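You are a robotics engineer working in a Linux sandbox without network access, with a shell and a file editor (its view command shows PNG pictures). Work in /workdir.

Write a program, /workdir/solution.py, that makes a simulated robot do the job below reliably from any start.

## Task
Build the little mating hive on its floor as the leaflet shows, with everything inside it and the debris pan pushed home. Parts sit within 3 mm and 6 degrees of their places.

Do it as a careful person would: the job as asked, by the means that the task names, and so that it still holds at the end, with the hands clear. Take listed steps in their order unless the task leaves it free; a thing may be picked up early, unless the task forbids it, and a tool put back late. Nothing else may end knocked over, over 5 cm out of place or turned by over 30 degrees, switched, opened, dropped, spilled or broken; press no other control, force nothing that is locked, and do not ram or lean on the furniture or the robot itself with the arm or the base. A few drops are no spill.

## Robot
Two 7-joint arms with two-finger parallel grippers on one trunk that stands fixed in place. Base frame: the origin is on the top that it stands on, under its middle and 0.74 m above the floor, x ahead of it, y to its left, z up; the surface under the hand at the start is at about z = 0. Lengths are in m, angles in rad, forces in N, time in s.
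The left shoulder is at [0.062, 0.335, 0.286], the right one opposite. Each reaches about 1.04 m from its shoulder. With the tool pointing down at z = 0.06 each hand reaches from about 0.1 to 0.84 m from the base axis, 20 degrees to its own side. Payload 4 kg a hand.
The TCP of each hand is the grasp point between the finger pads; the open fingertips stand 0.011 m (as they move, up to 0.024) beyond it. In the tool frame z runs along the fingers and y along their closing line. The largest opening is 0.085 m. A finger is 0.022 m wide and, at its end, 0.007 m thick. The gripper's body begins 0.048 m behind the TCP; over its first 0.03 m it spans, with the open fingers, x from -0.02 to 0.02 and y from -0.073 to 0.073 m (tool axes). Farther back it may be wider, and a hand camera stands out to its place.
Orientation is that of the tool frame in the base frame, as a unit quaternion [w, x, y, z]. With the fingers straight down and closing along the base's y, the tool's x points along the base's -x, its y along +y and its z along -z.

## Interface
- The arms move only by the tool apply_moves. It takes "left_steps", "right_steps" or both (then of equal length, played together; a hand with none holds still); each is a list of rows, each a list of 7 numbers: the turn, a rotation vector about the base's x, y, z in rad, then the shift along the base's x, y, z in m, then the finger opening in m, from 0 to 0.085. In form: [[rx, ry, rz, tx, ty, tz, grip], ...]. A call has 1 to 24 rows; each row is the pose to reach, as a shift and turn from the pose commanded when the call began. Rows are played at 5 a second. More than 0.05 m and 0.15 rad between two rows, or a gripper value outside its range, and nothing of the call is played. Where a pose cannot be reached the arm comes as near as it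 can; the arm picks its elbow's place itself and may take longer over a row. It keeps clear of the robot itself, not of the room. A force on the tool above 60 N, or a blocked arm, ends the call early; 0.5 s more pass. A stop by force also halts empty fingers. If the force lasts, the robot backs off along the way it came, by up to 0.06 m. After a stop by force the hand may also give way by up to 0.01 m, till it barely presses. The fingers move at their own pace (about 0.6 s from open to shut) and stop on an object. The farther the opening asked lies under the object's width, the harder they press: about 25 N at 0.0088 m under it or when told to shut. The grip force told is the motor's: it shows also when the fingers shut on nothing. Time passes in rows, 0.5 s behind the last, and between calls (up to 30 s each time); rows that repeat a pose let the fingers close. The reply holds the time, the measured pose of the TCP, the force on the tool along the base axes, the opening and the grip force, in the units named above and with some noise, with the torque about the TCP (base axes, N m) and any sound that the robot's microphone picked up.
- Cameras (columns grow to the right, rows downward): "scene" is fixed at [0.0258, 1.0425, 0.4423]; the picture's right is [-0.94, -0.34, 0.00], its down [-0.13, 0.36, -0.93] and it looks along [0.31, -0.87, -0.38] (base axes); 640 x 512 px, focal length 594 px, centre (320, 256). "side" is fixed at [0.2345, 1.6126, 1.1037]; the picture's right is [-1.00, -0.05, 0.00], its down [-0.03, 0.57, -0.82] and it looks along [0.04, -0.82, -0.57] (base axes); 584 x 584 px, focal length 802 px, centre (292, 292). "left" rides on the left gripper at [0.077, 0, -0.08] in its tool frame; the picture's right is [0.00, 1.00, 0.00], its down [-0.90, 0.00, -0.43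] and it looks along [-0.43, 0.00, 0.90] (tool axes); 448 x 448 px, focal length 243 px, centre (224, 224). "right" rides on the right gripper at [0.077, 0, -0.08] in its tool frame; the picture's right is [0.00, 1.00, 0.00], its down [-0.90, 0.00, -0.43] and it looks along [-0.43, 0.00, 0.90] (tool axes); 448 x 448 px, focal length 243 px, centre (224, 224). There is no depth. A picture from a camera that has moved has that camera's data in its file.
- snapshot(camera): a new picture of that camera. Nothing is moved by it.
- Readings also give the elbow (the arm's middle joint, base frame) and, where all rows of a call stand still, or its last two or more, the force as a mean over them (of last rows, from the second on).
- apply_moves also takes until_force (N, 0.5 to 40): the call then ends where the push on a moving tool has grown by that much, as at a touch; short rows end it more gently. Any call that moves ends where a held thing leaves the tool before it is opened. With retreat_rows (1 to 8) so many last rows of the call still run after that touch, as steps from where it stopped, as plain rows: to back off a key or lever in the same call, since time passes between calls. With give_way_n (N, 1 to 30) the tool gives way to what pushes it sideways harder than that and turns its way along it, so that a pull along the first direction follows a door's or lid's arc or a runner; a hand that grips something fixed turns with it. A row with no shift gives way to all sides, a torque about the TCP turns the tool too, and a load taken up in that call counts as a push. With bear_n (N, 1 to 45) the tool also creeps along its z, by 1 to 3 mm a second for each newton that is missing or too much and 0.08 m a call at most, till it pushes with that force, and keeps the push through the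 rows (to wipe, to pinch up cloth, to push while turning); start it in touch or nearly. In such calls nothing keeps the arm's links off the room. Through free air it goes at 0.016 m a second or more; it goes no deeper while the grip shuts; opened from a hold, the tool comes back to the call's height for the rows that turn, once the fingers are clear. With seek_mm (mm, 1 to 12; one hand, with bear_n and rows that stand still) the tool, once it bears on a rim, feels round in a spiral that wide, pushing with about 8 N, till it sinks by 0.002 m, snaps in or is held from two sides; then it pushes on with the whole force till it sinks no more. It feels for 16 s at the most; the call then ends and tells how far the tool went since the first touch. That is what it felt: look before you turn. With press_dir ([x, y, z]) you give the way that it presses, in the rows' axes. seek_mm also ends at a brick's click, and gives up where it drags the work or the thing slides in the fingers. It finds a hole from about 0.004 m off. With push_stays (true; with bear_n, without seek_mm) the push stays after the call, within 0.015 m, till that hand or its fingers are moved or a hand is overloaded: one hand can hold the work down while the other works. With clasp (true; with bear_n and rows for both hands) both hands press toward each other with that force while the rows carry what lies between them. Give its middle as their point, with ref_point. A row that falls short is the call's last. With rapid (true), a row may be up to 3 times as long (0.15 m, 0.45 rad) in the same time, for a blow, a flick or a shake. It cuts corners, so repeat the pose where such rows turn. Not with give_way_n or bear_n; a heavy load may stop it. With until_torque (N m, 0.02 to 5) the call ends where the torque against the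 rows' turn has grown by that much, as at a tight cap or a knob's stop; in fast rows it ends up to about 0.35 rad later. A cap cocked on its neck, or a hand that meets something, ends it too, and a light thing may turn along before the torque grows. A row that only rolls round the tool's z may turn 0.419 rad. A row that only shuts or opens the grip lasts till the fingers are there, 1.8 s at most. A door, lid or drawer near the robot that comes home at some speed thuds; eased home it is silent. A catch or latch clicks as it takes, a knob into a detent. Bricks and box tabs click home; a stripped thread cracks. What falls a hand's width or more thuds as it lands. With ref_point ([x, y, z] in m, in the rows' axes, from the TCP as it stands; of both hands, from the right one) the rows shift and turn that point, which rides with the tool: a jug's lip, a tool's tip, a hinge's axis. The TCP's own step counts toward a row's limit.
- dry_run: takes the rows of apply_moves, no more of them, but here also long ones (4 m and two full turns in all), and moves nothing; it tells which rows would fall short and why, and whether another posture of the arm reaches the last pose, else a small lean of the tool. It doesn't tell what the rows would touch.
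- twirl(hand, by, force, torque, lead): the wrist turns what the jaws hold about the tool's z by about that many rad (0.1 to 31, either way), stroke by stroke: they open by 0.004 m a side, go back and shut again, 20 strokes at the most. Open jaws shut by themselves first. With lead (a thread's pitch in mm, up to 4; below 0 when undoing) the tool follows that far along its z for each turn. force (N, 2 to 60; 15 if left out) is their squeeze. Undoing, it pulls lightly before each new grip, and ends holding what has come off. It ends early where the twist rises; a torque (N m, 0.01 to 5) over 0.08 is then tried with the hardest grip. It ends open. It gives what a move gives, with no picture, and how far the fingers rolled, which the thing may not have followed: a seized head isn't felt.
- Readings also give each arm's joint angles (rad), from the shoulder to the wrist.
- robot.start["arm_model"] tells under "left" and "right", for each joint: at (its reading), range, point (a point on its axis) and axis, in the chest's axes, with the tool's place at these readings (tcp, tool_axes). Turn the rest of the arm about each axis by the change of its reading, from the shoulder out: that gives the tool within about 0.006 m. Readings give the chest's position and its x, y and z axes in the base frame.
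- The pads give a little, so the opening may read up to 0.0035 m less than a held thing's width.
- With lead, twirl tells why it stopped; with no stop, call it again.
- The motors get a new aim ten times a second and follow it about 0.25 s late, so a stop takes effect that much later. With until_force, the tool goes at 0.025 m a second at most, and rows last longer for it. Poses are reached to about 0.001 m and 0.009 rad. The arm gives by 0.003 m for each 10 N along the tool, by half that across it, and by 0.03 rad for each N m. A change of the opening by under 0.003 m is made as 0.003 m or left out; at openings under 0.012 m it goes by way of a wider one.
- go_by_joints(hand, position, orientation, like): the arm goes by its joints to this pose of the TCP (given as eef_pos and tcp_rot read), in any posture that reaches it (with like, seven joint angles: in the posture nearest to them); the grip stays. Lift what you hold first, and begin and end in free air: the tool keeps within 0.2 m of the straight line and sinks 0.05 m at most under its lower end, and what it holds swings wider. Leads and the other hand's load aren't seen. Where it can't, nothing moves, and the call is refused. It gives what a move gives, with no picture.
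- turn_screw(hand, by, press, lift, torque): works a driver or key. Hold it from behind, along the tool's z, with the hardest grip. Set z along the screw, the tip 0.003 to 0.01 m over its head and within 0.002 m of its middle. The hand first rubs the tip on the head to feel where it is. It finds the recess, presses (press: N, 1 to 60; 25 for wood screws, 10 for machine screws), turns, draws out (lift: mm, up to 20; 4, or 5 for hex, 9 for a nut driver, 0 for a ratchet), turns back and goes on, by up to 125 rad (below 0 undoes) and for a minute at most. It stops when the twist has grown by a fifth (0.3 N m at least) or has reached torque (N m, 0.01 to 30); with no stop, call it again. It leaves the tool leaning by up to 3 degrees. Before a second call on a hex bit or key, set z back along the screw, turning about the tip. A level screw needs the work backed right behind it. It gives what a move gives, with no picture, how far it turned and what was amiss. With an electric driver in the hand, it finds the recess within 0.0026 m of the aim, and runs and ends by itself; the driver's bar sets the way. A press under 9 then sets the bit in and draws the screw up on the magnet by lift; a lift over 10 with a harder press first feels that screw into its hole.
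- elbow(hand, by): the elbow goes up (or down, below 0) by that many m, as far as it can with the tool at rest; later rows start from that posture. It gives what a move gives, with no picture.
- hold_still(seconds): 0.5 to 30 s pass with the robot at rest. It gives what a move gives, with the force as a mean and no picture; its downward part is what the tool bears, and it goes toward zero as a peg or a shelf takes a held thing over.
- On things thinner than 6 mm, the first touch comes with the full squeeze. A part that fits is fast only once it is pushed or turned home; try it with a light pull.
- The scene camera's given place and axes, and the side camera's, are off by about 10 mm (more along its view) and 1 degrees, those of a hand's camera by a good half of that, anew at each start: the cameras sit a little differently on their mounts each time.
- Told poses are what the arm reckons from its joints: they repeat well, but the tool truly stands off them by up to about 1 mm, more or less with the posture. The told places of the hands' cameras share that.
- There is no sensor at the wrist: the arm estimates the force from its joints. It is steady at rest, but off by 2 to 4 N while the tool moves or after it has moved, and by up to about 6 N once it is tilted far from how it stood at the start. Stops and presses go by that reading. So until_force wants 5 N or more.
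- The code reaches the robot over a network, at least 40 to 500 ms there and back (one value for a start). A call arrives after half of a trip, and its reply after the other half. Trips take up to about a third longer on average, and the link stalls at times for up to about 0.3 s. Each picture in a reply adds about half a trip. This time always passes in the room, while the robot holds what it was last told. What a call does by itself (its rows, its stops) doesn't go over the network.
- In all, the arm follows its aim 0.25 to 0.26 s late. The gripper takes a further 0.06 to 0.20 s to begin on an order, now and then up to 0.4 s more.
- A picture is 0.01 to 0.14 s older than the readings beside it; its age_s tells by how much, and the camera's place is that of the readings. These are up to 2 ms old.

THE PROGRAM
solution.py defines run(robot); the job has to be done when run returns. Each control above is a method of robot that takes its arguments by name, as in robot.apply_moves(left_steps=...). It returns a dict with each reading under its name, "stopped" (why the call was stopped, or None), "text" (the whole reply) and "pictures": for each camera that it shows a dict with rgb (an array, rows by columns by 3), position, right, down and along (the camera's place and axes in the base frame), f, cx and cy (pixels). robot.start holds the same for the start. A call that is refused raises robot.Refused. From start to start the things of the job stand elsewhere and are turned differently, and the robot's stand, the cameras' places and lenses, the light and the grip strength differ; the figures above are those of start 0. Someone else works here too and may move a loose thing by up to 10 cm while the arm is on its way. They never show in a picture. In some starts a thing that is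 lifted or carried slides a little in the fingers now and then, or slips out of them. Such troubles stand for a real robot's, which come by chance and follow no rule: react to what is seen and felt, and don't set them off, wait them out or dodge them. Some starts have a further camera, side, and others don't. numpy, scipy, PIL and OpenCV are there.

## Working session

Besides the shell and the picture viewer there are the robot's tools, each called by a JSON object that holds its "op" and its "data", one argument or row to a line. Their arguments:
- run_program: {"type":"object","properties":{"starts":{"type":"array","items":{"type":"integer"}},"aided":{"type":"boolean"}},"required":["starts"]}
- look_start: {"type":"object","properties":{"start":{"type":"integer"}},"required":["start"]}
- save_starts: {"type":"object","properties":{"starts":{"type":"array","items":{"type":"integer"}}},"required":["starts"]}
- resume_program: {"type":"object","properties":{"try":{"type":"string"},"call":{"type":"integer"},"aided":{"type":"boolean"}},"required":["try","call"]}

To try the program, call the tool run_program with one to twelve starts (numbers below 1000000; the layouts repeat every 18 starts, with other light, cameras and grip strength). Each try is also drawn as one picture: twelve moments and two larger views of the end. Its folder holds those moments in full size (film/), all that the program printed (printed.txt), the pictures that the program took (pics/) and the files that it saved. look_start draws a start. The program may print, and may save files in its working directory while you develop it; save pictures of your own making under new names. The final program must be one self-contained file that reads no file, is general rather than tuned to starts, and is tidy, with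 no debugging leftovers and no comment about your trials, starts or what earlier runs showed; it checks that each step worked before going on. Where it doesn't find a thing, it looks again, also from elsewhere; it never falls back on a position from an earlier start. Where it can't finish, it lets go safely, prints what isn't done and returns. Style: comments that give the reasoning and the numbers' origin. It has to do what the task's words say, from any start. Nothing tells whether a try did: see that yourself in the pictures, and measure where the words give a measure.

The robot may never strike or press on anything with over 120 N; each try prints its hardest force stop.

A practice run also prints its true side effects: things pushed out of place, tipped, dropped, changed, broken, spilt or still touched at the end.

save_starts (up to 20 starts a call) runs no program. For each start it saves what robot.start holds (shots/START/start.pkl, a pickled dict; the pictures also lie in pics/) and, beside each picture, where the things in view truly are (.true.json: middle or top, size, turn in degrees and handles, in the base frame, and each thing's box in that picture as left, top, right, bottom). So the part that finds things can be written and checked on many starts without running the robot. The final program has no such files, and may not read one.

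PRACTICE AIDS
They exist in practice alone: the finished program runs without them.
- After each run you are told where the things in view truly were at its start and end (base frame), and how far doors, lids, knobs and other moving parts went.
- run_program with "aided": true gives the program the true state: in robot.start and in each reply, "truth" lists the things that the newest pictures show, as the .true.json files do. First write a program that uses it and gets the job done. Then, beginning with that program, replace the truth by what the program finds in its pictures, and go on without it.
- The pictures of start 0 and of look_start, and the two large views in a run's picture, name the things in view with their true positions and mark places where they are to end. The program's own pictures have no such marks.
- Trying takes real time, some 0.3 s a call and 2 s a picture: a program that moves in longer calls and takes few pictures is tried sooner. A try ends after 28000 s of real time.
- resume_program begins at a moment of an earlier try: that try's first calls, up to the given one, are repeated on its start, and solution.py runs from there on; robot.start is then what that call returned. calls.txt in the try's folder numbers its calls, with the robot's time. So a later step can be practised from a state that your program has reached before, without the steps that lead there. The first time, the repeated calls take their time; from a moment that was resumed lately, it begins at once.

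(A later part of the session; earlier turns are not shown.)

```bash
cd /workdir && sed -n 255,270p src/c_shapes.py; sed -n 1,225p src/d_vision.py
```

```text
# The palm and the gripper's body, the camera on its bracket, and the box opposite.
HAND_BALLS = MM * np.vstack([
    chain((0, -22, -70), (0, 22, -70), 21), [(0, 0, -108, 41), (0, 0, -135, 41), (-44, 0, -95, 20), (-44, 0, -112, 20)],
    [(81, 0, -100, 22), (55, 0, -115, 18)], chain((52, -30, -157), (52, 30, -157), 22)])
# The camera pole stands between the arms and leans back.
POLE_BALLS = MM * np.vstack([chain((0, 0, 10), (0, 0, 55), 52), chain((-30, 0, 75), (-110, 0, 75), 38),
                             chain((-80, 0, 90), (-380, 0, 900), 28)])
# The robot's own planner also keeps the arms out of the space above the pole.
TRUNK_BALLS = np.vstack([POLE_BALLS, MM * chain((-200, 0, 100), (-100, 0, 850), 45)])

# ----------------------------------------------------------------------------
# Pictures.  Only the hands' cameras are used: they come close, and their
# poses are known from the joints.
# ----------------------------------------------------------------------------
# The camera in the tool frame, as the robot's description gives it.
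MOUNT = pose((0.0767, 0, -0.0803), turn(EY * -0.4445) @ turn(EZ * np.pi / 2))
# Within one picture the told camera pose is good to about 2 mrad and 0.8 mm; the
# mount as a whole may be off by 10 mrad and 6 mm.
VIEW_SCATTER = np.repeat([0.002, 0.8 * MM], 3)
MOUNT_SCATTER = np.repeat([0.010, 6 * MM], 3)


# A shade is (log red/green, log blue/green, log green) less the table's, which takes
# out each camera's cast and exposure.  A colour runs from its lit to its shaded look.
SHADES = {WOOD: [(-0.05, -0.14, 0.65), (0.17, -0.52, -0.9)], GREEN: [(-0.42, 0.06, 0.5), (-0.42, -0.22, -1.0)],
          BLUE: [(-0.47, 0.52, 0.45), (-0.48, 0.42, -1.3)], YELLOW: [(-0.07, -0.38, 0.75), (0.10, -0.85, -0.9)],
          RED: [(0.38, 0.21, 0.1), (1.20, 0.05, -1.4)], ORANGE: [(0.28, -0.25, 0.3), (0.75, -1.10, -1.4)],
          CREAM: [(-0.18, 0.09, 0.9), (-0.09, 0.0, -0.2)], GREY: [(-0.21, 0.23, 0.9), (-0.18, 0.18, -1.1)],
          BROWN: [(0.04, -0.09, 0.3), (0.16, -0.34, -1.2)], PAPER: [(-0.20, 0.14, 0.9), (-0.19, 0.12, 0.3)],
          VENEER: [(-0.02, 0.02, 0.2), (0.03, -0.04, -0.9)]}
SHADE_SPREAD = np.array([0.07, 0.09, 0.5])


class Camera:
    """What is learnt about one camera: the error of its mount, and the table's tint in it."""

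    def __init__(self):
        self.error = np.zeros(6)
        self.doubt = 8 * MM
        self.table = np.array([0.25, -0.30, 4.5])

    def learn_table(self, views):
        """Take the table's shade as the median of what lies at its height ahead of the robot."""
        ground = np.mgrid[0.1:0.55:0.01, -0.35:0.35:0.01, 0:1].reshape(3, -1).T
        shades = []
        for view in views:
            points = carry(inverse(view.T), ground)
            shades.append(look_up(view.shades, view.pixels(points[view.open_to(points)])))
        self.table = np.median(np.vstack(shades), 0)


def look_up(image, pixels, smooth=False):
    """The image's values at an array of pixel places; zero outside."""
    pixels = np.asarray(pixels, np.float32)
    if pixels.size == 0:
        return np.zeros(pixels.shape[:-1] + image.shape[2:], image.dtype)
    how = cv2.INTER_CUBIC if smooth else cv2.INTER_LINEAR
    rows = pixels.reshape(-1, pixels.shape[-2], 2)
    # OpenCV takes maps of less than 32768 rows.
    values = [cv2.remap(image, rows[i:i + 30000], None, how) for i in range(0, len(rows), 30000)]
    return np.concatenate(values).reshape(pixels.shape[:-1] + image.shape[2:])


def distinct(across, along, faint):
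    """How distinct an edge is (0 to 4), from the picture's slopes across and along it."""
    return ((across - 1.5 * along) / faint).clip(0, 4)


class View:
    """One picture with its camera's pose, and how far away the robot's own body is in each pixel."""

    def __init__(self, picture, camera, balls):
        self.camera, self.slip = camera, np.zeros(6)
        axes = np.array([picture["right"], picture["down"], picture["along"]]).T
        self.told = pose(picture["position"], Rotation.from_matrix(axes).as_matrix())
        # The told centre counts from the corner of the first pixel, not from its middle.
        self.f, self.centre = picture["f"], np.array([picture["cx"], picture["cy"]]) - 0.5
        self.rgb = picture["rgb"]
        soft = cv2.GaussianBlur(self.rgb.astype(np.float32), (0, 0), 0.6)
        self.slopes = cv2.Scharr(soft, -1, 1, 0) / 32, cv2.Scharr(soft, -1, 0, 1) / 32
        # A step counts as an edge from 3 % of the brightness, over the grain of 1.5 levels.
        self.faint = 0.03 * cv2.GaussianBlur(soft.mean(2), (0, 0), 1.5) + 1.5
        logs = np.log(soft + 3)
        self.shades = np.dstack([logs[..., 0] - logs[..., 1], logs[..., 2] - logs[..., 1], logs[..., 1]])
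        self.balls, self.maps = balls, {}
        self.mask_robot()

    @property
    def T(self):
        return self.told @ nudge(self.camera.error + self.slip)

    def mask_robot(self):
        self.robot = np.full(self.faint.shape, 9, np.float32)
        centres = carry(inverse(self.T), self.balls[:, :3])
        around = np.linspace(0, 2 * np.pi, 16, endpoint=False)[:, None]
        for i in np.argsort(-centres[:, 2]):
            centre, radius = centres[i], self.balls[i, 3] + self.camera.doubt
            if centre[2] > 0.5 * radius and centre @ centre > (1.3 * radius) ** 2:
                right = unit(np.cross(EY, centre))
                rim = centre + 1.05 * radius * (np.cos(around) * right + np.sin(around) * np.cross(unit(centre), right))
                outline = self.pixels(rim).clip(-5000, 5000).round().astype(np.int32)
                cv2.fillConvexPoly(self.robot, outline, centre[2] - self.balls[i, 3] / 2)

    def pixels(self, points):
        """Where points given in the camera's own axes lie in the picture."""
        return points[..., :2] / np.maximum(points[..., 2:], 1e-3) * self.f + self.centre

    def open_to(self, points):
        """Which points (camera axes) are in the picture and not behind the robot."""
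        pixels = self.pixels(points)
        inside = (abs(pixels - self.centre) < self.centre - 4).all(-1) & (points[..., 2] > 0.03)
        column, row = np.moveaxis(np.where(inside[..., None], pixels + 0.5, 0).astype(int), -1, 0)
        return inside & (self.robot[row, column] > points[..., 2])

    def visible(self, points, scene):
        """Which points (camera axes) nothing hides."""
        clear = self.open_to(points)
        for thing in scene:
            if clear.any():
                local = inverse(thing.T) @ self.T
                clear[clear] = thing.shape.hits(local[:3, 3], points[clear] @ local[:3, :3].T) > 0.9995
        return clear

    def worth(self, things):
        """How much of the things is in the picture, and how large."""
        points = carry(inverse(self.T), np.vstack([carry(t.T, t.shape.skin[::40, :3]) for t in things]))
        return (self.open_to(points) / np.linalg.norm(points, axis=1)).mean()

    def likeness(self, colour):
        """How like the colour each pixel is, from 0 to 1."""
        if colour not in self.maps:
            lit, shaded = np.array(SHADES[colour]) / SHADE_SPREAD
            offset, line = ((self.shades - self.camera.table) / SHADE_SPREAD - lit).astype(np.float32), np.float32(shaded - lit)
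            share = (offset @ line / (line @ line)).clip(0, 1.3)
            # Colours scatter more in the shade, and the more the darker their weakest channel is.
            slack = 1 + 0.7 * share + {RED: 1, ORANGE: 1, YELLOW: 0.5, BLUE: 0.5}.get(colour, 0) * (1 + 1.5 * share)
            self.maps[colour] = 1 / (1 + (((offset - share[..., None] * line) ** 2).sum(2) / (3 * slack ** 2)) ** 3)
        return self.maps[colour]

    def depths(self, scene):
        """How far off the robot or a known thing is in each pixel."""
        height, width = self.robot.shape
        grid = (np.mgrid[1.5:width:4, 1.5:height:4].T - self.centre) / self.f
        rays = np.c_[grid.reshape(-1, 2), np.ones(grid.size // 2)]
        nearest = np.full(len(rays), 9.0)
        for thing in scene:
            local = inverse(thing.T) @ self.T
            nearest = np.minimum(nearest, thing.shape.hits(local[:3, 3], rays @ local[:3, :3].T))
        nearest = cv2.erode(nearest.reshape(grid.shape[:2]).astype(np.float32), np.ones((3, 3)))
        return np.minimum(self.robot, cv2.resize(nearest, (width, height), interpolation=cv2.INTER_NEAREST))

    def edges_of(self, thing, scene):
        """Point, direction and number of the thing's edges as far as they show, in its own frame."""
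        to_camera = inverse(self.T) @ thing.T
        edges = thing.shape.outlines(inverse(to_camera)[:3, 3])
        # Points closer together than two pixels tell nothing new.
        pixel = np.linalg.norm(carry(to_camera, thing.shape.middle)) / self.f
        edges = edges[::max(1, int(2 * pixel / thing.shape.spacing))]
        edges = edges[self.visible(carry(to_camera, edges[:, :3]), scene)]
        return np.c_[edges[:, :3] + thing.shape.bevel * edges[:, 6:9], edges[:, 3:6], edges[:, 9]]

    def pictured(self, thing, edges):
        """The edge points in the camera's axes, the way across each in the picture, and whether it has a length there."""
        to_camera = inverse(self.T) @ thing.T
        points, directions = carry(to_camera, edges[:, :3]), edges[:, 3:6] @ to_camera[:3, :3].T
        along = directions[:, :2] - points[:, :2] * directions[:, 2:] / np.maximum(points[:, 2:], 1e-3)
        length = np.linalg.norm(along, axis=1) + 1e-9
        return points, along[:, ::-1] * [-1, 1] / length[:, None], length > 0.25

    def edge_maps(self):
        """How distinct an edge each pixel has, for each of eight ways that it may run."""
        x, y = self.slopes
        xx, yy, xy = (np.einsum("ijk,ijk->ij", a, b) / 3 for a, b in ((x, x), (y, y), (x, y)))
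        maps = []
        for angle in np.arange(8) * np.pi / 8:
            along = (xx + yy) / 2 + (xx - yy) / 2 * math.cos(2 * angle) + xy * math.sin(2 * angle)
            maps.append(np.sqrt(distinct(np.sqrt(abs(xx + yy - along)), np.sqrt(abs(along)), self.faint)))
        return np.array(maps, np.float16)

    def agreement(self, things, scene, motions):
        """For each motion of the things: how distinct the picture's edges are under theirs, as a sum and a count."""
        edges = [(thing.T, self.edges_of(thing, scene)) for thing in things]
        ends = np.vstack([carry(T, np.stack([rows[:, :3], rows[:, :3] + MM * rows[:, 3:6]], 1)) for T, rows in edges])
        ends = np.float32(ends[np.random.default_rng(0).permutation(len(ends))[:300]])
        to_camera = np.float32(inverse(self.T) @ motions)
        first, second = (ends[:, k] @ to_camera[:, :3, :3].swapaxes(1, 2) + to_camera[:, None, :3, 3] for k in (0, 1))
        pixels, shown = self.pixels(first), self.open_to(first)
        run = self.pixels(second) - pixels
        way = (np.arctan2(run[..., 1], run[..., 0]) * 8 / np.pi).round().astype(int) % 8
        column, row = np.moveaxis(np.where(shown[..., None], pixels + 0.5, 0).astype(int), -1, 0)
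        return np.array([(self.edge_maps[way, row, column] * shown).sum(1, float), shown.sum(1)])

    def nearest_edges(self, pixels, normals, reach):
        """How far along each normal the picture has an edge, and how distinct it is (0 to 1)."""
        offsets = np.arange(-reach - 0.5, reach + 0.6, 0.5)
        places = pixels[:, None] + normals[:, None] * offsets[:, None]
        x, y = (look_up(slope, places, True) for slope in self.slopes)
        a, b = normals[:, None, :1], normals[:, None, 1:]
        across, along = np.sqrt(((x * a + y * b) ** 2).mean(2)), np.sqrt(((y * a - x * b) ** 2).mean(2))
        strength = distinct(across, along, look_up(self.faint, places).clip(1.5))[:, 1:-1]
        peaks = (across[:, 1:-1] >= across[:, :-2]) & (across[:, 1:-1] > across[:, 2:]) & (strength > 0.7)
        rows = np.arange(len(pixels))
        best = (peaks * np.sqrt(strength) * np.exp(-1.4 * (offsets[1:-1] / reach) ** 2)).argmax(1)
        before, at, after = (across[rows, best + k] for k in range(3))
        exact = offsets[best + 1] + 0.25 * (before - after) / np.minimum(before - 2 * at + after, -1e-6)
        found = peaks[rows, best]
        return exact * found, strength[rows, best] / 4 * found


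# ----------------------------------------------------------------------------
# Fitting poses to the edges in pictures.
# ----------------------------------------------------------------------------
def standing(shift, angle):
    """How far a thing that rests on something level may be off: about and along the base's axes."""
    return np.array([0.002, 0.002, angle, shift, shift, 0.3 * MM])


def level(T, rest=np.eye(4)):
    """The pose with the height and tilt of a resting pose; by default, upright on the table."""
    return flat(*T[:2, 3], yaw_of(T @ inverse(rest)), rest[2, 3]) @ pose(rotation=rest[:3, :3])


def fit(views, scene, free, using, reaches=(4, 3, 2, 1.5, 1.5), mounts=False, scatter=VIEW_SCATTER, locks=None):
    """Move things till the edges of those in `using` lie on edges in the views (Gauss-Newton, robustly weighted).

    free maps each thing to how far it may be off, as turns and shifts at its pivot; what
    rides on a free thing goes with it.  Each view's pose may give by the scatter, and with
    mounts each camera's too.  Edges are sought within each of the reaches (pixels) in turn.
    With locks, a view's pose for each (view, thing), they are first sought as seen from there.
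    """
    cameras = list(dict.fromkeys(view.camera for view in views)) if mounts else []
    place = {unknown: 6 * i + np.arange(6) for i, unknown in enumerate([*free, *views, *cameras])}
    prior = np.concatenate([*free.values(), *[scatter] * len(views), *[MOUNT_SCATTER] * len(cameras)]) ** -2.0
```

```bash
cd /workdir && cat src/d_w_hunt.py src/e_world.py
```

```text
# ----------------------------------------------------------------------------
# Hunting for a part that has fallen.  It may lie or lean any way, so poses are
# drawn at random where the pictures show its colour, and the best are bred on.
# ----------------------------------------------------------------------------
QUARTER_TURNS = Rotation.create_group("O").as_matrix().round()


def poses_of(rotations, places):
    out = np.tile(np.eye(4), (*rotations.shape[:-2], 1, 1))
    out[..., :3, :3], out[..., :3, 3] = rotations, places
    return out


class Hunt:
    """Scores many poses of one shape against some views at once."""

    def __init__(self, views, scene, shape):
        self.views, self.shape = views, shape
        skin = shape.skin[shape.skin[:, 6] != PLAIN]
        self.skin = np.float32(DICE.permutation(skin)[:160])
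        self.edges = np.float32(DICE.permutation(shape.edges[shape.edges[:, 6:9].any(1)])[:160])
        self.colours, self.kinds = np.unique(self.skin[:, 6].astype(int), return_inverse=True)
        self.corners = shape.balls[:16, :3]
        self.depths = [view.depths(scene) for view in views]
        # A pixel speaks for the part if it has its colour and against it if not, unless a
        # known thing of that colour stands there.  Blurred, it draws poses from farther off.
        self.votes = []
        for view in views:
            votes = [(view.likeness(colour) - 0.4) * (view.depths([t for t in scene if colour in t.shape.colours]) == 9) for colour in self.colours]
            self.votes.append([np.array([cv2.GaussianBlur(np.float32(vote), (0, 0), blur) for vote in votes]) for blur in (3, 0.5)])

    def pictured(self, i, points):
        """Row and column of points (camera axes) in a view, and whether they show there."""
        view = self.views[i]
        pixels = view.pixels(points)
        column, row = np.moveaxis(pixels.clip(0, 2 * view.centre) + 0.5, -1, 0).astype(int)
        inside = (abs(pixels[..., 0] - view.centre[0]) < view.centre[0]) & (abs(pixels[..., 1] - view.centre[1]) < view.centre[1])
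        return row, column, inside & (self.depths[i][row, column] > points[..., 2] - 3 * MM)

    def scores(self, poses, sharp=False):
        """The votes of the pixels that each pose covers; if sharp, also the edges under its edges."""
        total = np.zeros(len(poses))
        for i, view in enumerate(self.views):
            to_camera = np.float32(inverse(view.T) @ poses)
            R, origin = to_camera[:, :3, :3].swapaxes(1, 2), to_camera[:, None, :3, 3]
            toward = np.float32(unit(-origin @ R.swapaxes(1, 2) - self.shape.middle))
            row, column, shown = self.pictured(i, self.skin[:, :3] @ R + origin)
            facing = (toward[:, 0] @ self.skin[:, 3:6].T).clip(0)
            total += 4 * (self.votes[i][sharp][self.kinds, row, column] * facing * shown).mean(1)
            if sharp:
                points = (self.edges[:, :3] + self.shape.bevel * self.edges[:, 6:9]) @ R + origin
                row, column, shown = self.pictured(i, points)
                run = view.pixels(points + self.edges[:, 3:6] @ R * MM) - view.pixels(points)
                way = (np.arctan2(run[..., 1], run[..., 0]) * 8 / np.pi).round().astype(int) % 8
                # An edge shows if one of the two faces that meet in it does.
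                shown &= (toward * self.edges[:, 6:9] < 0).any(2)
                total += 0.5 * ((view.edge_maps[way, row, column] - 0.4) * shown).mean(1)
        return total / len(self.views)

    def shaken(self, poses, sizes):
        """The poses, turned about the middle and shifted so that the ends move by about these sizes."""
        shape, sizes = self.shape, np.reshape(sizes, (-1, 1))
        R = Rotation.from_rotvec(DICE.normal(0, 1, (len(poses), 3)) * sizes / shape.radius).as_matrix() @ poses[:, :3, :3]
        places = poses[:, :3, 3] + (poses[:, :3, :3] - R) @ shape.middle + DICE.normal(0, 0.6, (len(poses), 3)) * sizes
        # Nothing sinks into the table.
        places[:, 2] = np.maximum(places[:, 2], -(R[:, 2] @ self.corners.T).min(1) - MM)
        return poses_of(R, places)

    def drawn(self, was, reach, count):
        """Poses near where the part was, and poses with a point of it on a spot of its colour."""
        spots = was[:3, 3] * [1, 1, 0] + DICE.uniform([-reach, -reach, 0], [reach, reach, 0.16], (200000, 3))
        votes = np.zeros(len(spots))
        for i, view in enumerate(self.views):
            row, column, shown = self.pictured(i, carry(inverse(view.T), spots))
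            votes += self.votes[i][0][:, row, column].max(0) * shown
        spots = DICE.choice(spots[np.argsort(-votes)[:int(30000 * self.shape.radius ** 1.5) + 20]], count)
        R = spins(EZ, DICE.uniform(0, 2 * np.pi, count)) @ DICE.choice(QUARTER_TURNS, count)
        anywhere = poses_of(R, spots - (R @ DICE.choice(self.skin[:, :3], count)[..., None])[..., 0])
        poses = np.vstack([anywhere, np.tile(was, (count // 4, 1, 1))])
        return self.shaken(poses, 0.5 * self.shape.radius * DICE.uniform(0, 1, len(poses)) ** 2)

    def distinct(self, poses, scores, count):
        """The best of the poses, leaving out those that take up the same room as a better one."""
        spans = abs(poses[:, :3, :3]) @ self.shape.half
        marks = np.c_[poses[:, :3, :3] @ self.shape.middle + poses[:, :3, 3], spans]
        chosen, left = [], np.argsort(-scores)
        while len(left) and len(chosen) < count:
            chosen.append(left[0])
            left = left[np.linalg.norm(marks[left] - marks[left[0]], axis=1) > 0.12 * self.shape.radius]
        return poses[chosen]

    def bred(self, poses, sizes, sharp):
        """Each pose is replaced by the best of 40 shaken copies, once for each size; also tells the scores."""
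        for size in sizes:
            copies = self.shaken(np.repeat(poses, 40, 0), np.tile(np.linspace(0, 1.5 * size, 40), len(poses)))
            scores = self.scores(copies, sharp).reshape(-1, 40)
            poses = copies[40 * np.arange(len(poses)) + scores.argmax(1)]
        return poses, scores.max(1)

    def best(self, was, reach):
        """A few likely poses."""
        shape, poses = self.shape, self.drawn(was, reach, 8000)
        poses = self.distinct(poses, np.concatenate([self.scores(some) for some in np.array_split(poses, 8)]), 50)
        poses = self.distinct(*self.bred(poses, np.geomspace(0.2, 0.05, 8) * shape.radius, False), 8)
        poses = self.distinct(*self.bred(poses, np.geomspace(5, 1.5, 8) * MM, True), 3)
        # Colours hardly tell apart the ways round in which the part takes up the same room.
        flips = QUARTER_TURNS[(abs(abs(QUARTER_TURNS) @ shape.half - shape.half) < 0.13 * shape.half.max()).all(1)]
        poses = (poses[:, None] @ poses_of(flips, shape.middle - flips @ shape.middle)).reshape(-1, 4, 4)
        poses, scores = self.bred(poses, np.geomspace(3, 0.7, 10) * MM, True)
        return poses[np.argsort(-scores)[:8]]

# ----------------------------------------------------------------------------
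# What is known of the table.
# ----------------------------------------------------------------------------
HALF_TURN = flat(0, 0, np.pi)
UPRIGHT = [np.eye(4)]


def lying(shape, *turns):
    """The poses in which the shape rests on the table after each of these turns (degrees)."""
    rotations = [turn(np.radians(vector)) for vector in turns]
    return [pose(-R @ shape.middle * [1, 1, 0] - EZ * (shape.edges[:, :3] @ R[2]).min(), R) for R in rotations]


# How far a thing may be off, as turns and shifts.  In the jaws it lies flat against the pads,
# but may slide down and turn between them; in a seat it keeps within the play of grooves or pegs,
# unless it has been left sitting askew or high.
IN_JAWS = np.array([0.005, 0.08, 0.008, 0.8 * MM, 0.6 * MM, 3 * MM])
SEATED = np.array([0.005, 0.005, 0.005, 0.5 * MM, 0.5 * MM, 0.5 * MM])
IN_RACK = np.array([0.02, 0.02, 0.02, 2 * MM, 2 * MM, 0.5 * MM])
IN_SLOT = np.array([0.003, 0.003, 0.008, 0.7 * MM, 3 * MM, 0.4 * MM])
ASKEW = np.array([0.02, 0.02, 0.03, 2 * MM, 2 * MM, 3 * MM])

# A thing whose pictures score this much is taken without trying other places.
SURE = 0.58
# How far a thing is looked for that someone has moved (by up to 0.1 m).
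MOVED = 0.14
RESTS = {CELL: UPRIGHT + lying(CELL, (0, 76, 0)), BLOCK: UPRIGHT + lying(BLOCK, (0, 90, 0), (90, 0, 0))}


class World:
    """The things of the job; those that have been found make up the scene."""

    def __init__(self):
        def new(name, shape, at=np.eye(4), on=None):
            return Thing(name, shape, at, on)

        self.room = new("room", ROOM)
        self.leaflet, self.table = new("leaflet", LEAFLET, LEAN, self.room), new("table", TABLE, on=self.room)
        self.floor, self.pan = new("floor", FLOOR), new("debris pan", PAN)
        self.feeder, self.candy = new("feeder", FEEDER), new("candy", CANDY)
        self.block, self.crown = new("entrance block", BLOCK), new("crown board", CROWN)
        self.cell, self.roof = new("queen cell", CELL), new("roof", ROOF)
        self.stand = new("cell stand", CELL_STAND)
        # The racks hold their parts 44 and 46 mm apart, on a base 8 mm thick.
        self.wall_rack, self.frame_rack = new("wall rack", WALL_RACK), new("frame rack", FRAME_RACK)
        walls = zip(("entrance wall", "end wall", "side wall", "side wall"), (ENTRANCE_WALL, END_WALL, SIDE_WALL, SIDE_WALL))
        self.entrance_wall, self.end_wall, *self.side_walls = (
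            new(name, shape, flat(0, (44 * i - 66) * MM, z=8 * MM), self.wall_rack) for i, (name, shape) in enumerate(walls))
        frames = zip(("frame", "frame", "frame", "excluder"), (FRAME, FRAME, FRAME, EXCLUDER))
        *self.frames, self.excluder = (
            new(name, shape, flat((46 * i - 69) * MM, 0, z=8 * MM), self.frame_rack) for i, (name, shape) in enumerate(frames))
        self.things = [thing for value in vars(self).values() for thing in np.atleast_1d(value)]
        self.scene = []

    def on_table(self, places, margin=0.0):
        """Which places lie on the table, as far as that is known."""
        if self.room not in self.scene:
            return np.linalg.norm(places - [0.3, 0], axis=1) < 0.9
        local = carry(inverse(self.room.T), np.c_[places, np.zeros(len(places))])[:, :2]
        return ((local > TABLE.least[:2] + margin) & (local < TABLE.most[:2] - margin)).all(1)

    def forget(self, thing):
        self.scene = [other for other in self.scene if other not in family(thing, self.things)]

    def telling(self, thing):
        """What is looked for to find the thing: the racks' bases are of the table's colour,
        so their parts speak for them."""
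        group = family(thing, self.things)
        return group if thing.shape in GRASPS else group[1:] or group

    def admit(self, thing):
        self.scene += [member for member in family(thing, self.things) if member is not self.table and member not in self.scene]

    def find(self, thing, views, near=None, first=False):
        """Search the views for the thing with what rides on it; if found, it joins the scene.

        near is a place and a distance to keep to.  With first, it is first tried where it was.
        """
        def within(places):
            return self.on_table(places) & (near is None or np.linalg.norm(places - near[0][:2], axis=1) < near[1])

        was = thing.T
        self.forget(thing)
        best = self.confirm(thing, views, False) if first else 0
        best_pose = thing.T if best else was
        for rest in RESTS.get(thing.shape, UPRIGHT):
            if best > SURE:
                break
            thing.T = rest
            for rank, move in enumerate(likely_places(views, self.scene, self.telling(thing), within, 4)):
                thing.T = move @ rest
                score = self.confirm(thing, views) * (0.97 - 0.07 * rank)
                if score > best:
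                    best, best_pose = score, thing.T
        thing.T = best_pose
        thing.turn_toward(was)
        if best > 0:
            self.admit(thing)
        return best > 0

    def confirm(self, thing, views, turning=True):
        """Fit the thing from where it is thought to be; zero if the pictures don't bear it out."""
        scene, telling = list(dict.fromkeys(self.scene + family(thing, self.things))), self.telling(thing)
        views, free = sorted(views, key=lambda v: -v.worth(telling))[:4], {thing: standing(15 * MM, 0.2)}
        start, around = thing.T, np.linspace(-1, 1, 13) * (4 * MM + 0.08 * thing.shape.radius)

        def fitted(motion, carefully=False):
            thing.T = motion @ start
            with on_trial(views):
                if carefully:
                    careful_fit(views, scene, free, [telling])
                else:
                    fit(views, scene, free, telling, (20, 16, 12, 9, 7, 6) * (thing is self.room) + (4, 3, 2, 1.5, 1.5))
                return support(views, scene, telling), thing.T

        found, thing.T = best = fitted(np.eye(4))
        if found.score < GOOD and found.colours > 0.3 and thing is not self.room:
            thing.T = start
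            motions = likely_motions(views, scene, telling, pose(thing.middle()), 0, 0, np.linspace(-0.2, 0.2, 21), around, around, 0)
            found, thing.T = best = max([best, *map(fitted, motions[:2])], key=lambda option: option[0])
            if 0.25 < found.score < GOOD:
                found, thing.T = max(best, fitted(thing.T @ inverse(start), True), key=lambda option: option[0])
        if turning and thing.shape in (CROWN, FLOOR):
            self.orient(thing, views, scene)
        NOTE("confirm", thing.name, thing.T, found)
        # Where the table meets the dark walls, much of its edge doesn't show.
        enough = 0.3 if thing is self.room else 0.45
        return found.score if found.edges > enough and found.colours > 0.3 and found.length > 25 else 0

    def follow(self, part, views):
        """Look for a held part that may have slid by up to 36 mm and swung round the pads."""
        def fitted(motion):
            part.T = motion @ was
            with on_trial(views):
                careful_fit(views, self.scene, {part: IN_JAWS}, [[part]])
                return support(views, self.scene, [part]).score, part.T

        was, to_beat = part.T, support(views, self.scene, [part]).score + 0.1
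        motions = likely_motions(views, self.scene, [part], part.pivot(), 0, np.linspace(-0.7, 0.7, 57), 0,
                                 np.linspace(-4, 4, 5) * MM, 0, np.arange(-6, 37, 1.5) * MM)
        score, found = max(map(fitted, motions), key=lambda option: option[0], default=(0, was))
        NOTE("   wide", score, to_beat, apart(found, was))
        part.T = found if score > to_beat else was

    def in_sight(self, thing, views):
        """The share of the thing's upper faces that the best of the views would show."""
        points = np.vstack([carry(t.T, t.shape.skin[t.shape.skin[:, 3:6] @ t.T[2, :3] > 0.4][::5, :3]) for t in self.telling(thing)])
        others = [other for other in self.scene if other not in family(thing, self.things)]
        return max(view.visible(carry(inverse(view.T), points), others).mean() for view in views)

    def refresh(self, views, place, but):
        """Bring up to date what else is in good sight near this place."""
        for thing in list(self.scene):
            if (thing.on is None and thing not in (self.room, *but) and math.dist(thing.middle(), place) < 0.3
                    and self.in_sight(thing, views) > 0.8):
                self.find(thing, views, (thing.middle(), MOVED), True)
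                self.admit(thing)

    def orient(self, thing, views, scene):
        """Of the two ways round that a nearly symmetric thing may stand, take the one that fits."""
        ways, scores = (thing.T, thing.T @ HALF_TURN), []
        for thing.T in ways:
            scores.append(support(views, scene, [thing]).edges)
        thing.T = ways[np.argmax(scores)]
def NOTE(*a): pass
```

```bash
cd /workdir && cat src/f_planning.py src/g_robot.py
```

```text
# ----------------------------------------------------------------------------
# Planning: room to move, grasps, postures and routes.
# ----------------------------------------------------------------------------
NO_BALLS = np.zeros((0, 4))
AMPLE = 0.05
SWIVELS = np.array([0, -0.3, 0.3, -0.65, 0.65, -1.0, 1.0])


def room_from_things(balls, things, table=True):
    """For each set of balls, how near it comes to the things or the table (AMPLE at most)."""
    flat_list = balls.reshape(-1, 4)
    undersides = flat_list[:, 2] - flat_list[:, 3]
    gaps = np.minimum(undersides, AMPLE) if table else np.full(len(undersides), AMPLE)
    for thing in things:
        T, shape = thing.T, thing.shape
        near = np.flatnonzero(undersides < thing.middle()[2] + abs(T[2, :3]) @ shape.half + AMPLE)
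        local = (flat_list[near, :3] - T[:3, 3]) @ T[:3, :3]
        close = (np.maximum(abs(local - shape.middle) - shape.half, 0) ** 2).sum(1) < (flat_list[near, 3] + AMPLE) ** 2
        near = near[close]
        gaps[near] = np.minimum(gaps[near], shape.distance(local[close]) - flat_list[near, 3])
    return gaps.reshape(balls.shape[:-1]).min(-1)


def room_from_balls(balls, others):
    """For each set of balls, how near it comes to other balls (one set for all, or one for each)."""
    balls, others = np.float32(balls), np.float32(others)
    a, b = balls[..., :3], others[..., :3]
    squares = (a * a).sum(-1)[..., None] + (b * b).sum(-1)[..., None, :] - 2 * a @ b.swapaxes(-1, -2)
    return (np.sqrt(abs(squares)) - balls[..., 3:] - others[..., None, :, 3]).min((-1, -2))


def placed(tools, balls):
    """The balls of a tool frame at each of these poses."""
    centres = balls[:, :3] @ tools[..., :3, :3].swapaxes(-1, -2) + tools[..., None, :3, 3]
    return np.concatenate([centres, np.broadcast_to(balls[:, 3:], (*centres.shape[:-1], 1))], -1)


def raised(T, heights):
    return np.array([shifted(T, EZ * height) for height in heights])


class Space:
    """The room that one arm has among some things and the rest of the robot.

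    The limbs' shapes and paths are less exactly known than the hand's, so they are
    given 8 mm more from things; the robot itself is given 18 mm more, since
    it refuses to come closer than about 15 mm to itself.
    """

    def __init__(self, arm, things, others, gap, load=NO_BALLS):
        self.arm, self.things, self.gap, self.load = arm, things, gap, load
        self.others = np.vstack([TRUNK_BALLS, others])

    def room(self, q, hand_too=True):
        out, carriers = [np.zeros(0)], self.arm.carriers
        column, upper, limbs = (carriers == 0).sum(), (carriers <= 1).sum(), len(carriers)
        for i in range(0, len(q), 200):
            balls = self.arm.balls(q[i:i + 200], self.gap, self.load)
            from_robot = np.minimum(room_from_balls(balls[:, column:], self.others),
                                    room_from_balls(balls[:, (carriers <= 3).sum():], balls[:, :upper]))
            from_things = room_from_things(balls[:, column:limbs], self.things) - 8 * MM
            if hand_too:
                from_things = np.minimum(from_things, room_from_things(balls[:, limbs:], self.things))
            out.append(np.minimum(from_robot - 18 * MM, from_things))
        return np.concatenate(out)

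    def postures(self, lines, hand_too=False):
        """For each line of tool poses: the best postures along it, and what they cost (inf: none).

        Dear are a swung elbow, little room, joints near their stops, and a stretched
        elbow or wrist, where small steps of the tool ask for large ones of the joints.
        """
        count, length = lines.shape[:2]
        best, costs = np.zeros((count, length, 7)), np.full(count, np.inf)
        for swivel in SWIVELS:
            todo = np.flatnonzero(costs > abs(swivel) + 0.15)
            if len(todo) == 0:
                break
            q, good = self.arm.solve(lines[todo], swivel)
            q, good = q.reshape(-1, length, 7), good.reshape(-1, length).all(1)
            good &= (abs(np.diff(q, axis=1)) < 1.5).all((1, 2))
            todo, q = todo[good], q[good]
            room = self.room(q.reshape(-1, 7), hand_too).reshape(-1, length).min(1)
            cost = (abs(swivel) + 40 * (0.03 - room).clip(0) + np.where(room > 0.012 * hand_too, 0, np.inf)
                    + 5 * (0.25 - self.arm.slack(q).min(1)).clip(0) + 3 * (0.6 - q[..., 3].min(1)).clip(0)
                    + 4 * (0.35 - abs(q[..., 5]).min(1)).clip(0))
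            better = cost < costs[todo]
            best[todo[better]], costs[todo[better]] = q[better], cost[better]
        return best, costs

    def route(self, start, goal, lean=np.pi):
        """Postures that lead from start to goal by straight moves of the joints, or None.

        The shortest way over random by-places is tried, and what proves blocked is struck
        out.  lean is how far a load may tip on the way.  20 mm of room are wanted, except
        near the ends, and less is put up with only if there is no such way.
        """
        ends = np.array([start, goal])
        end_rooms = self.room(ends)
        uprights = self.arm.links(ends)[:, 7, 2, :3]

        def passable(q, wanted):
            tools = self.arm.links(q)[:, 7]
            way = np.linalg.norm((q[:, None] - ends) * LEVERS, axis=2)
            needed = np.minimum(wanted, (np.minimum(end_rooms, 0.01) - MM + 0.15 * way).min(1))
            level = (tools[:, 2, :3] @ uprights.T).max(1) > math.cos(lean + math.acos(min(1, uprights[0] @ uprights[1])) / 2) - (lean > 2)
            return level & (self.room(q) >= needed)

        for wanted, count, spread in (0.02, 0, 0), (0.02, 60, 0.08), (0.012, 200, 0.14), (0.005, 400, 0.2):
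            shares = DICE.uniform(-0.3, 1.3, (count, 1)).clip(0, 1)
            seeds = start + shares * (goal - start) + DICE.normal(0, spread, (count, 7)) * [2, 0, 2, 0, 0, 0, 0]
            nodes = ends
            if count:
                tools = self.arm.links(start + shares * (goal - start))[:, 7]
                # By-places lie aside from the straight way, above it, or drawn in toward the column.
                aside, above, inward = DICE.uniform(0, 1, (3, count, 1))
                tools[:, :3, 3] += (aside * DICE.normal(0, spread, (count, 3)) + above * (0.15 + spread) * EZ
                                    + inward ** 2 * 0.6 * (self.arm.shoulder - tools[:, :3, 3]) * [1, 1, 0])
                if lean < np.pi / 2:
                    tools[:, :3, :3] = Rotation.from_rotvec(np.cross(tools[:, :3, :3] @ uprights[0], EZ)).as_matrix() @ tools[:, :3, :3]
                vias, good = self.arm.settle(seeds, tools, 10)
                vias = vias[good & (self.arm.slack(vias) > 0.1)]
                nodes = np.vstack([ends, vias[passable(vias, wanted + 5 * MM)]]) if len(vias) else ends
            # Each stop on the way costs as much as 0.15 m of travel.
            lengths = np.linalg.norm((nodes[:, None] - nodes) * LEVERS, axis=2) + 0.15
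            checked = set()
            for _ in range(2 + count):
                distances, previous = dijkstra(lengths, directed=False, indices=1, return_predecessors=True)
                if np.isinf(distances[0]):
                    break
                path = [0]
                while path[-1] != 1:
                    path.append(previous[path[-1]])
                for a, b in set(itertools.pairwise(path)) - checked:
                    q = on_the_way(nodes[[a, b]], 0.015)
                    if not (passable(q[len(q) // 12::6], wanted).all() and passable(q, wanted).all()):
                        lengths[a, b] = lengths[b, a] = np.inf
                        break
                    checked.add((a, b))
                else:
                    return list(nodes[path[1:]])
        return None


# About how far the hand's outermost parts move for each radian of each joint.
LEVERS = np.array([0.7, 0.7, 0.5, 0.55, 0.35, 0.35, 0.15])


def on_the_way(route, spacing):
    """Postures all along a route, so close that no part of the arm goes farther than the spacing between two."""
    return np.vstack([a + steps(abs(b - a) @ LEVERS, spacing)[:, None] * (b - a) for a, b in itertools.pairwise(route)])


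class Grasp:
    """The tool's pose in a thing's frame, the width that the jaws close on, and a cost."""

    def __init__(self, tool, width, cost=0.0):
        self.tool, self.width, self.cost = tool, width, cost


def grasps(centres, across, width, beyond, cost=0.0):
    """Grasps from every side round the line on which the jaws close, with the camera either way.

    The pads meet the thing at one of the centres (mm) and the fingertips reach beyond it
    by one of these lengths; the earlier a centre is named and the longer the length, the better.
    """
    found = []
    for (i, centre), extra in itertools.product(enumerate(centres), beyond):
        for pitch, sign in itertools.product(np.radians(np.arange(0, 360, 12)), (1, -1)):
            y = sign * unit(across)
            z = turn(y * pitch) @ (-EZ if abs(y[2]) < 0.9 else EX)
            tool = pose(np.array(centre) * MM + z * (extra * MM - fingertip(width * MM)), np.array([np.cross(y, z), y, z]).T)
            found.append(Grasp(tool, width * MM, cost + 0.5 * ((i + 1) // 2) + 75 * MM * (beyond[0] - extra)))
    return found


def along(centre, axis, *offsets):
    """The centre, and the places either way from it along an axis."""
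    return [centre] + [centre + sign * offset * axis for offset in offsets for sign in (1, -1)]


CORNERS = list(itertools.product((1, -1), repeat=2))
GRASPS = {
    FLOOR: sum((grasps([(94.5 * a, 58 * b, 108)], EX, 25, [17]) + grasps([(98 * a, 54.5 * b, 108)], EY, 25, [17], 0.5) for a, b in CORNERS), []),
    # Jaws that close along the pan keep it from swinging down about its knob.
    PAN: grasps([(0, -73, 21)], EY, 16, [8]) + grasps([(0, -78.5, 18)], EX, 16, [10, 4], 1.5),
    FEEDER: grasps(along((0, 0, 66), EY, 22), EX, 45, [14]),
    CANDY: grasps([(0, 0, 29)], EX, 32, [5]) + grasps([(0, 0, 29)], EY, 72, [5], 1.0),
    END_WALL: grasps(along((0, 0, 91), EX, 24), EY, 8, [17, 8]),
    ENTRANCE_WALL: grasps(along((0, 0, 91), EX, 24), EY, 8, [17, 8]),
    SIDE_WALL: grasps(along((0, 0, 85), EX, 40), EY, 8, [15, 6]),
    EXCLUDER: grasps(along((0, 0, 94), EY, 25), EX, 6, [9, 4]),
    BLOCK: grasps(along((0, 0, 17), EX, 4, 7.5), EY, 50, [7, 3]) + grasps(along((0, 0, 16), EY, 14), EX, 12, [7, 2]),
    FRAME: grasps(along((0, 0, 82), EY, 25), EX, 18, [12, 8, 4]),
    # The crown board hangs level from its middle batten only; the others serve to fetch it from afar.
    CROWN: (grasps(along((0, 0, 16), EY, 20, 36), EX, 14, [7, 3])
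            + sum((grasps([(82 * a, 36 * b, 17.5)], EX, 14, [5], 9.0) for a, b in CORNERS), [])),
    CELL: sum((grasps([(0, 0, 38)], turn(EZ * angle) @ EX, 21.6, [4]) for angle in np.radians(np.arange(0, 180, 15))), []),
    ROOF: grasps(along((0, 0, 48), EX, 16), EY, 14, [8, 3]) + grasps([(0, 0, 48)], EX, 60, [8, 3], 0.7),
}


def push(pitch, sign):
    """Nearly shut fingers, 3 mm over the pan's tab and 4 mm behind its knob."""
    gap, y, z = 5 * MM, sign * EX, turn(EX * pitch) @ -EZ
    tips = [(0, back * MM, (6 + 11 * abs(math.sin(pitch))) * MM) for back in range(-130, -80)]
    tools = np.array([pose(tip - z * fingertip(gap), np.array([np.cross(y, z), y, z]).T) for tip in tips])
    knob = Thing("knob", Shape(rod(0, -73, 8, (3, 28), RED)), np.eye(4))
    return Grasp(tools[room_from_things(placed(tools, finger_balls(gap)), [knob], False) > 4 * MM][-1], gap)


PUSHES = [push(pitch, sign) for pitch in np.radians(np.arange(-48, 49, 12)) for sign in (1, -1)]

# ----------------------------------------------------------------------------
# The robot.
# ----------------------------------------------------------------------------
WIDE = 0.085


class Trouble(Exception):
    """A step didn't work out; it may be tried afresh."""


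class Hand:
    """One arm with its gripper and camera: the last readings, and what it was last told."""

    def __init__(self, name, start):
        self.name, self.arm, self.camera = name, Arm(start, name), Camera()
        self.read(start)
        self.aim, self.grip, self.load, self.grasp = self.T, WIDE, None, None

    def read(self, reply):
        w, x, y, z = reply[self.name + "_tcp_rot"]
        self.T = pose(reply[self.name + "_eef_pos"], Rotation.from_quat([x, y, z, w]).as_matrix())
        self.q = np.array(reply[self.name + "_joint angles"])
        self.gap = min(reply[self.name + "_finger_gap"], WIDE)
        self.force = np.array(reply[self.name + "_ft_force"])

    def holds(self):
        """Whether the jaws rest on a thing of the expected width; the pads give by up to 3.5 mm."""
        return max(self.grasp.width - 4 * MM, self.grip + 0.4 * MM) < self.gap < self.grasp.width + 2.5 * MM

    def take_over(self, thing):
        thing.fix_to(self)
        self.load = thing

    def hand_over(self, carrier):
        if self.load:
            self.load.fix_to(carrier)
        self.load = None

    def pads(self):
        """The frame between the pads, 8 mm from their ends, with its z as near to straight down as a slide can go."""
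        return self.T @ pose(EZ * (fingertip(self.gap) - 8 * MM), turn(EY * math.atan2(-self.T[2, 0], -self.T[2, 2])))

    def square_load(self, free=(0, 1, 0, 0, 0, 1)):
        """The jaws centre and square what they hold: it can only swing between the pads and slide down."""
        pads, gripped = self.pads(), self.T @ inverse(self.grasp.tool)
        motion = inverse(pads) @ self.load.T @ inverse(gripped) @ pads
        self.load.T = pads @ nudge(np.r_[turn_of(motion), motion[:3, 3]] * free) @ inverse(pads) @ gripped

    def grasp_as_it_is(self):
        return Grasp(inverse(self.load.at), self.grasp.width)

    def load_balls(self):
        return NO_BALLS if self.load is None else placed(self.load.at, self.load.shape.balls)

    def balls(self, loaded=False):
        return self.arm.balls(self.q, self.gap, self.load_balls() if loaded else NO_BALLS)[0]

    def column(self):
        """The part of the arm that can't get out of the way."""
        return self.arm.limbs[self.arm.carriers == 0]


class Rig:
    """Moves and pictures, planned against the world."""

    def __init__(self, robot, world):
        self.robot, self.world = robot, world
        self.hands = [Hand(name, robot.start) for name in HANDS]

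    def other(self, hand):
        return self.hands[hand is self.hands[0]]

    def call(self, control, **arguments):
        """Call the robot; tells why the call was stopped, if it was."""
        try:
            reply = getattr(self.robot, control)(**arguments)
        except self.robot.Refused as refusal:
            raise Trouble(f"the robot refused a move ({refusal})") from None
        for hand in self.hands:
            hand.read(reply)
        return reply["stopped"]

    def line(self, hand, goal, row=0.02, grip=None, hold=0, **guard):
        """Move the tool straight to the goal in rows of this length; tells whether it was stopped."""
        hand.grip = hand.grip if grip is None else float(np.clip(grip, 0, WIDE))
        distance, angle = apart(hand.aim, goal)
        count = max(1, math.ceil(distance / row), math.ceil(angle / (4 * row)))
        way = [between(hand.aim, goal, min(1, (i + 1) / count)) for i in range(count + hold)]
        for i in range(0, len(way), 24):
            rows = [[*turn_of(T[:3, :3] @ hand.aim[:3, :3].T).tolist(), *(T - hand.aim)[:3, 3].tolist(), hand.grip] for T in way[i:i + 24]]
            stopped = self.call("apply_moves", **{hand.name + "_steps": rows}, **guard)
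            hand.aim = way[i:i + 24][-1]
            # After a stop, or short of a pose, the next rows count from where the tool is.
            if stopped or apart(hand.aim, hand.T)[0] > 8 * MM:
                hand.aim = hand.T
                return stopped or "fell short"
        return None

    def home_in(self, hand, goal, points, along):
        """Bring the tool to the goal so that these points of it lie right, seen along a direction.

        The arm reaches a pose only to 1 mm and half a degree, but tells where it is to
        0.1 mm: so it is aimed off by what it missed till that is under 0.25 mm.
        """
        aim = goal
        for _ in range(7):
            self.line(hand, aim, hold=2)
            misses = carry(hand.T, points) - carry(goal, points)
            worst = np.linalg.norm(np.cross(misses, along), axis=1).max()
            NOTE("   home_in", worst * 1000, turn_of(hand.T[:3, :3] @ goal[:3, :3].T) * 1000)
            if worst < 0.25 * MM:
                break
            middle = pose(carry(aim, points.mean(0)))
            aim = middle @ nudge(-0.6 * np.r_[turn_of(hand.T[:3, :3] @ goal[:3, :3].T), misses.mean(0)]) @ inverse(middle) @ aim

    def rise(self, hand, height):
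        """Go straight up till the TCP is at least this high."""
        if hand.aim[2, 3] < height - MM:
            self.line(hand, shifted(hand.aim, EZ * (height - hand.aim[2, 3])))

    def jaws(self, hand, opening):
        self.line(hand, hand.aim, grip=opening, hold=2)

    def space(self, hand, without=(), whole=True):
        """The hand's space, with the other arm as it stands or (not whole) taken to give way."""
        other = self.other(hand)
        things = [thing for thing in self.world.scene if thing not in without and not (hand.load and hand.load in (thing, thing.on))]
        return Space(hand.arm, things, other.balls(True) if whole else other.column(), hand.gap, hand.load_balls())

    def swing(self, hand, goal):
        """Go by the joints, in pieces short enough for the robot: it lets the tool stray
        0.2 m from the straight line and sink 0.05 m under its lower end."""
        q = np.linspace(hand.q, goal, 21)
        tools = hand.arm.links(q)[:, 7]
        places = tools[:, :3, 3]
        if (np.linalg.norm(places - np.linspace(places[0], places[-1], 21), axis=1).max() > 0.13
                or places[:, 2].min() < places[[0, -1], 2].min() - 0.03):
            self.swing(hand, q[10])
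            return self.swing(hand, goal)
        x, y, z, w = Rotation.from_matrix(tools[-1, :3, :3]).as_quat().tolist()
        stopped = self.call("go_by_joints", hand=hand.name, position=places[-1].tolist(), orientation=[w, x, y, z], like=goal.tolist())
        hand.aim = hand.T if stopped else tools[-1]
        if stopped:
            raise Trouble(f"the {hand.name} arm was stopped on its way ({stopped})")

    def travel(self, hand, goal, opening=None):
        """Bring the arm to a posture by a free route; the other arm gives way if it must.

        The jaws are set to the opening before that if they have room, else afterwards.
        """
        if opening is not None:
            space = self.space(hand)
            space.gap = opening
            if space.room(hand.q[None]) < 0.01:
                self.travel(hand, goal)
            self.jaws(hand, opening)
        if abs(hand.q - goal).max() < 0.01:
            return
        # A large part that is tipped may swing round in the jaws.
        lean = 0.45 if hand.load and hand.load.shape.radius > 0.05 else np.pi
        self.make_way(hand, goal[None])
        route = self.space(hand).route(hand.q, goal, lean)
        if route is None:
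            wished = self.space(hand, whole=False).route(hand.q, goal, lean)
            if wished and self.make_way(hand, on_the_way([hand.q, *wished], 0.1)):
                route = self.space(hand).route(hand.q, goal, lean)
        if route is None:
            raise Trouble(f"no free route for the {hand.name} arm")
        for posture in route:
            self.swing(hand, posture)

    def make_way(self, hand, postures):
        """Have the other arm keep 50 mm off these postures, if it is empty; tells whether it moved."""
        other, fixed = self.other(hand), len(hand.column())
        needed = hand.arm.balls(postures, WIDE, hand.load_balls())[:, fixed:]
        if other.load or room_from_balls(needed, other.balls()[fixed:]).min() > 0.05:
            return False
        return self.park(other, needed.reshape(-1, 4))

    def park(self, hand, keep_off=NO_BALLS):
        """Raise the arm into a crook over its own column, as near as may be; tells whether it moved."""
        azimuth, lean, forearm, roll = DICE.uniform([-2.2, -0.7, 0.7, -2.5], [1.6, 0.4, 1.3, 2.5], (300, 4)).T
        q = np.c_[azimuth, lean, 0 * lean, forearm - lean, 0 * lean, np.full(len(lean), 1.7), roll]
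        space, keep_off = self.space(hand), np.vstack([keep_off, TRUNK_BALLS])
        off = [room_from_balls(balls[len(hand.column()):], keep_off) for balls in hand.arm.balls(q, hand.gap)]
        room = np.minimum(space.room(q), np.array(off) - 0.04)
        for goal in q[np.argsort(np.linalg.norm((q - hand.q) * LEVERS, axis=1) + 100 * (0.03 - room).clip(0))][:4]:
            route = space.route(hand.q, goal)
            with contextlib.suppress(Trouble):
                for posture in route or []:
                    self.swing(hand, posture)
                if route:
                    return True
        return False

    def picture(self, hand):
        """A picture from the hand's camera, once the arm has come to rest."""
        self.call("hold_still", seconds=0.5)
        picture = self.robot.snapshot(camera=hand.name)["pictures"][hand.name]
        return View(picture, hand.camera, np.vstack([POLE_BALLS] + [h.balls() for h in self.hands]))

    def look(self, *wishes):
        """A picture from a camera aimed as wished, or None."""
        hand = self.aim_camera(*wishes)
        return hand and self.picture(hand)

    def aim_camera(self, points, distance, hands=None, dislike=None, keep_off=NO_BALLS):
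        """Bring a camera to where it sees these points from about that far; tells its hand, or None.

        dislike(directions) is an added cost for each direction from the points to the camera.
        """
        target = points.mean(0)
        directions = np.array([turn(EZ * azimuth) @ turn(-EY * elevation) @ EX
                               for azimuth in np.radians(np.arange(0, 360, 30)) for elevation in np.radians([20, 35, 50, 65, 80])])
        cameras, costs = [], []
        for direction, extra in zip(directions, dislike(directions) if dislike else 1 - directions[:, 2]):
            for farther in 1, 1.5:
                eye = target + farther * distance * direction
                hidden = np.min([t.shape.hits(carry(inverse(t.T), eye), (points - eye) @ t.T[:3, :3]) for t in self.world.scene], 0) < 0.97
                side = unit(np.cross(direction, EZ))
                for roll in np.radians(np.arange(0, 360, 45)):
                    # Aimed 12 degrees off, the points show in the upper part, clear of the fingers.
                    cameras.append(pose(eye, np.array([side, np.cross(side, direction), -direction]).T @ turn(EZ * roll) @ turn(-EX * 0.2)))
                    costs.append(extra + 4 * hidden.mean() + 2 * (farther - 1))
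        tools, costs = np.array(cameras) @ inverse(MOUNT), np.array(costs)
        tools, costs = tools[tools[:, 2, 2] < 0], costs[tools[:, 2, 2] < 0]
        choices = []
        for hand in hands or [h for h in self.hands if h.load is None]:
            space = self.space(hand, whole=self.other(hand).load is not None)
            space.others = np.vstack([space.others, keep_off])
            cheap = np.argsort(costs)[:400]
            q, posture_costs = space.postures(tools[cheap, None], hand_too=True)
            q, total = q[:, 0], costs[cheap] + posture_costs + 0.5 * np.linalg.norm((q[:, 0] - hand.q) * LEVERS, axis=1)
            for i in np.argsort(total)[:25]:
                if np.isfinite(total[i]):
                    eye = (tools[cheap[i]] @ MOUNT)[:3, 3]
                    sight = chain(target, eye + 0.1 * unit(target - eye), 0.01)
                    body = np.vstack([hand.arm.balls(q[i], hand.gap)[0, :len(hand.arm.limbs)], space.others])
                    choices.append((total[i] + 3 * (room_from_balls(sight, body) < -0.005), hand, q[i]))
        for _, hand, posture in sorted(choices, key=lambda choice: choice[0])[:4]:
            try:
                self.travel(hand, posture)
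            except Trouble:
                continue
            return hand
        return None
```

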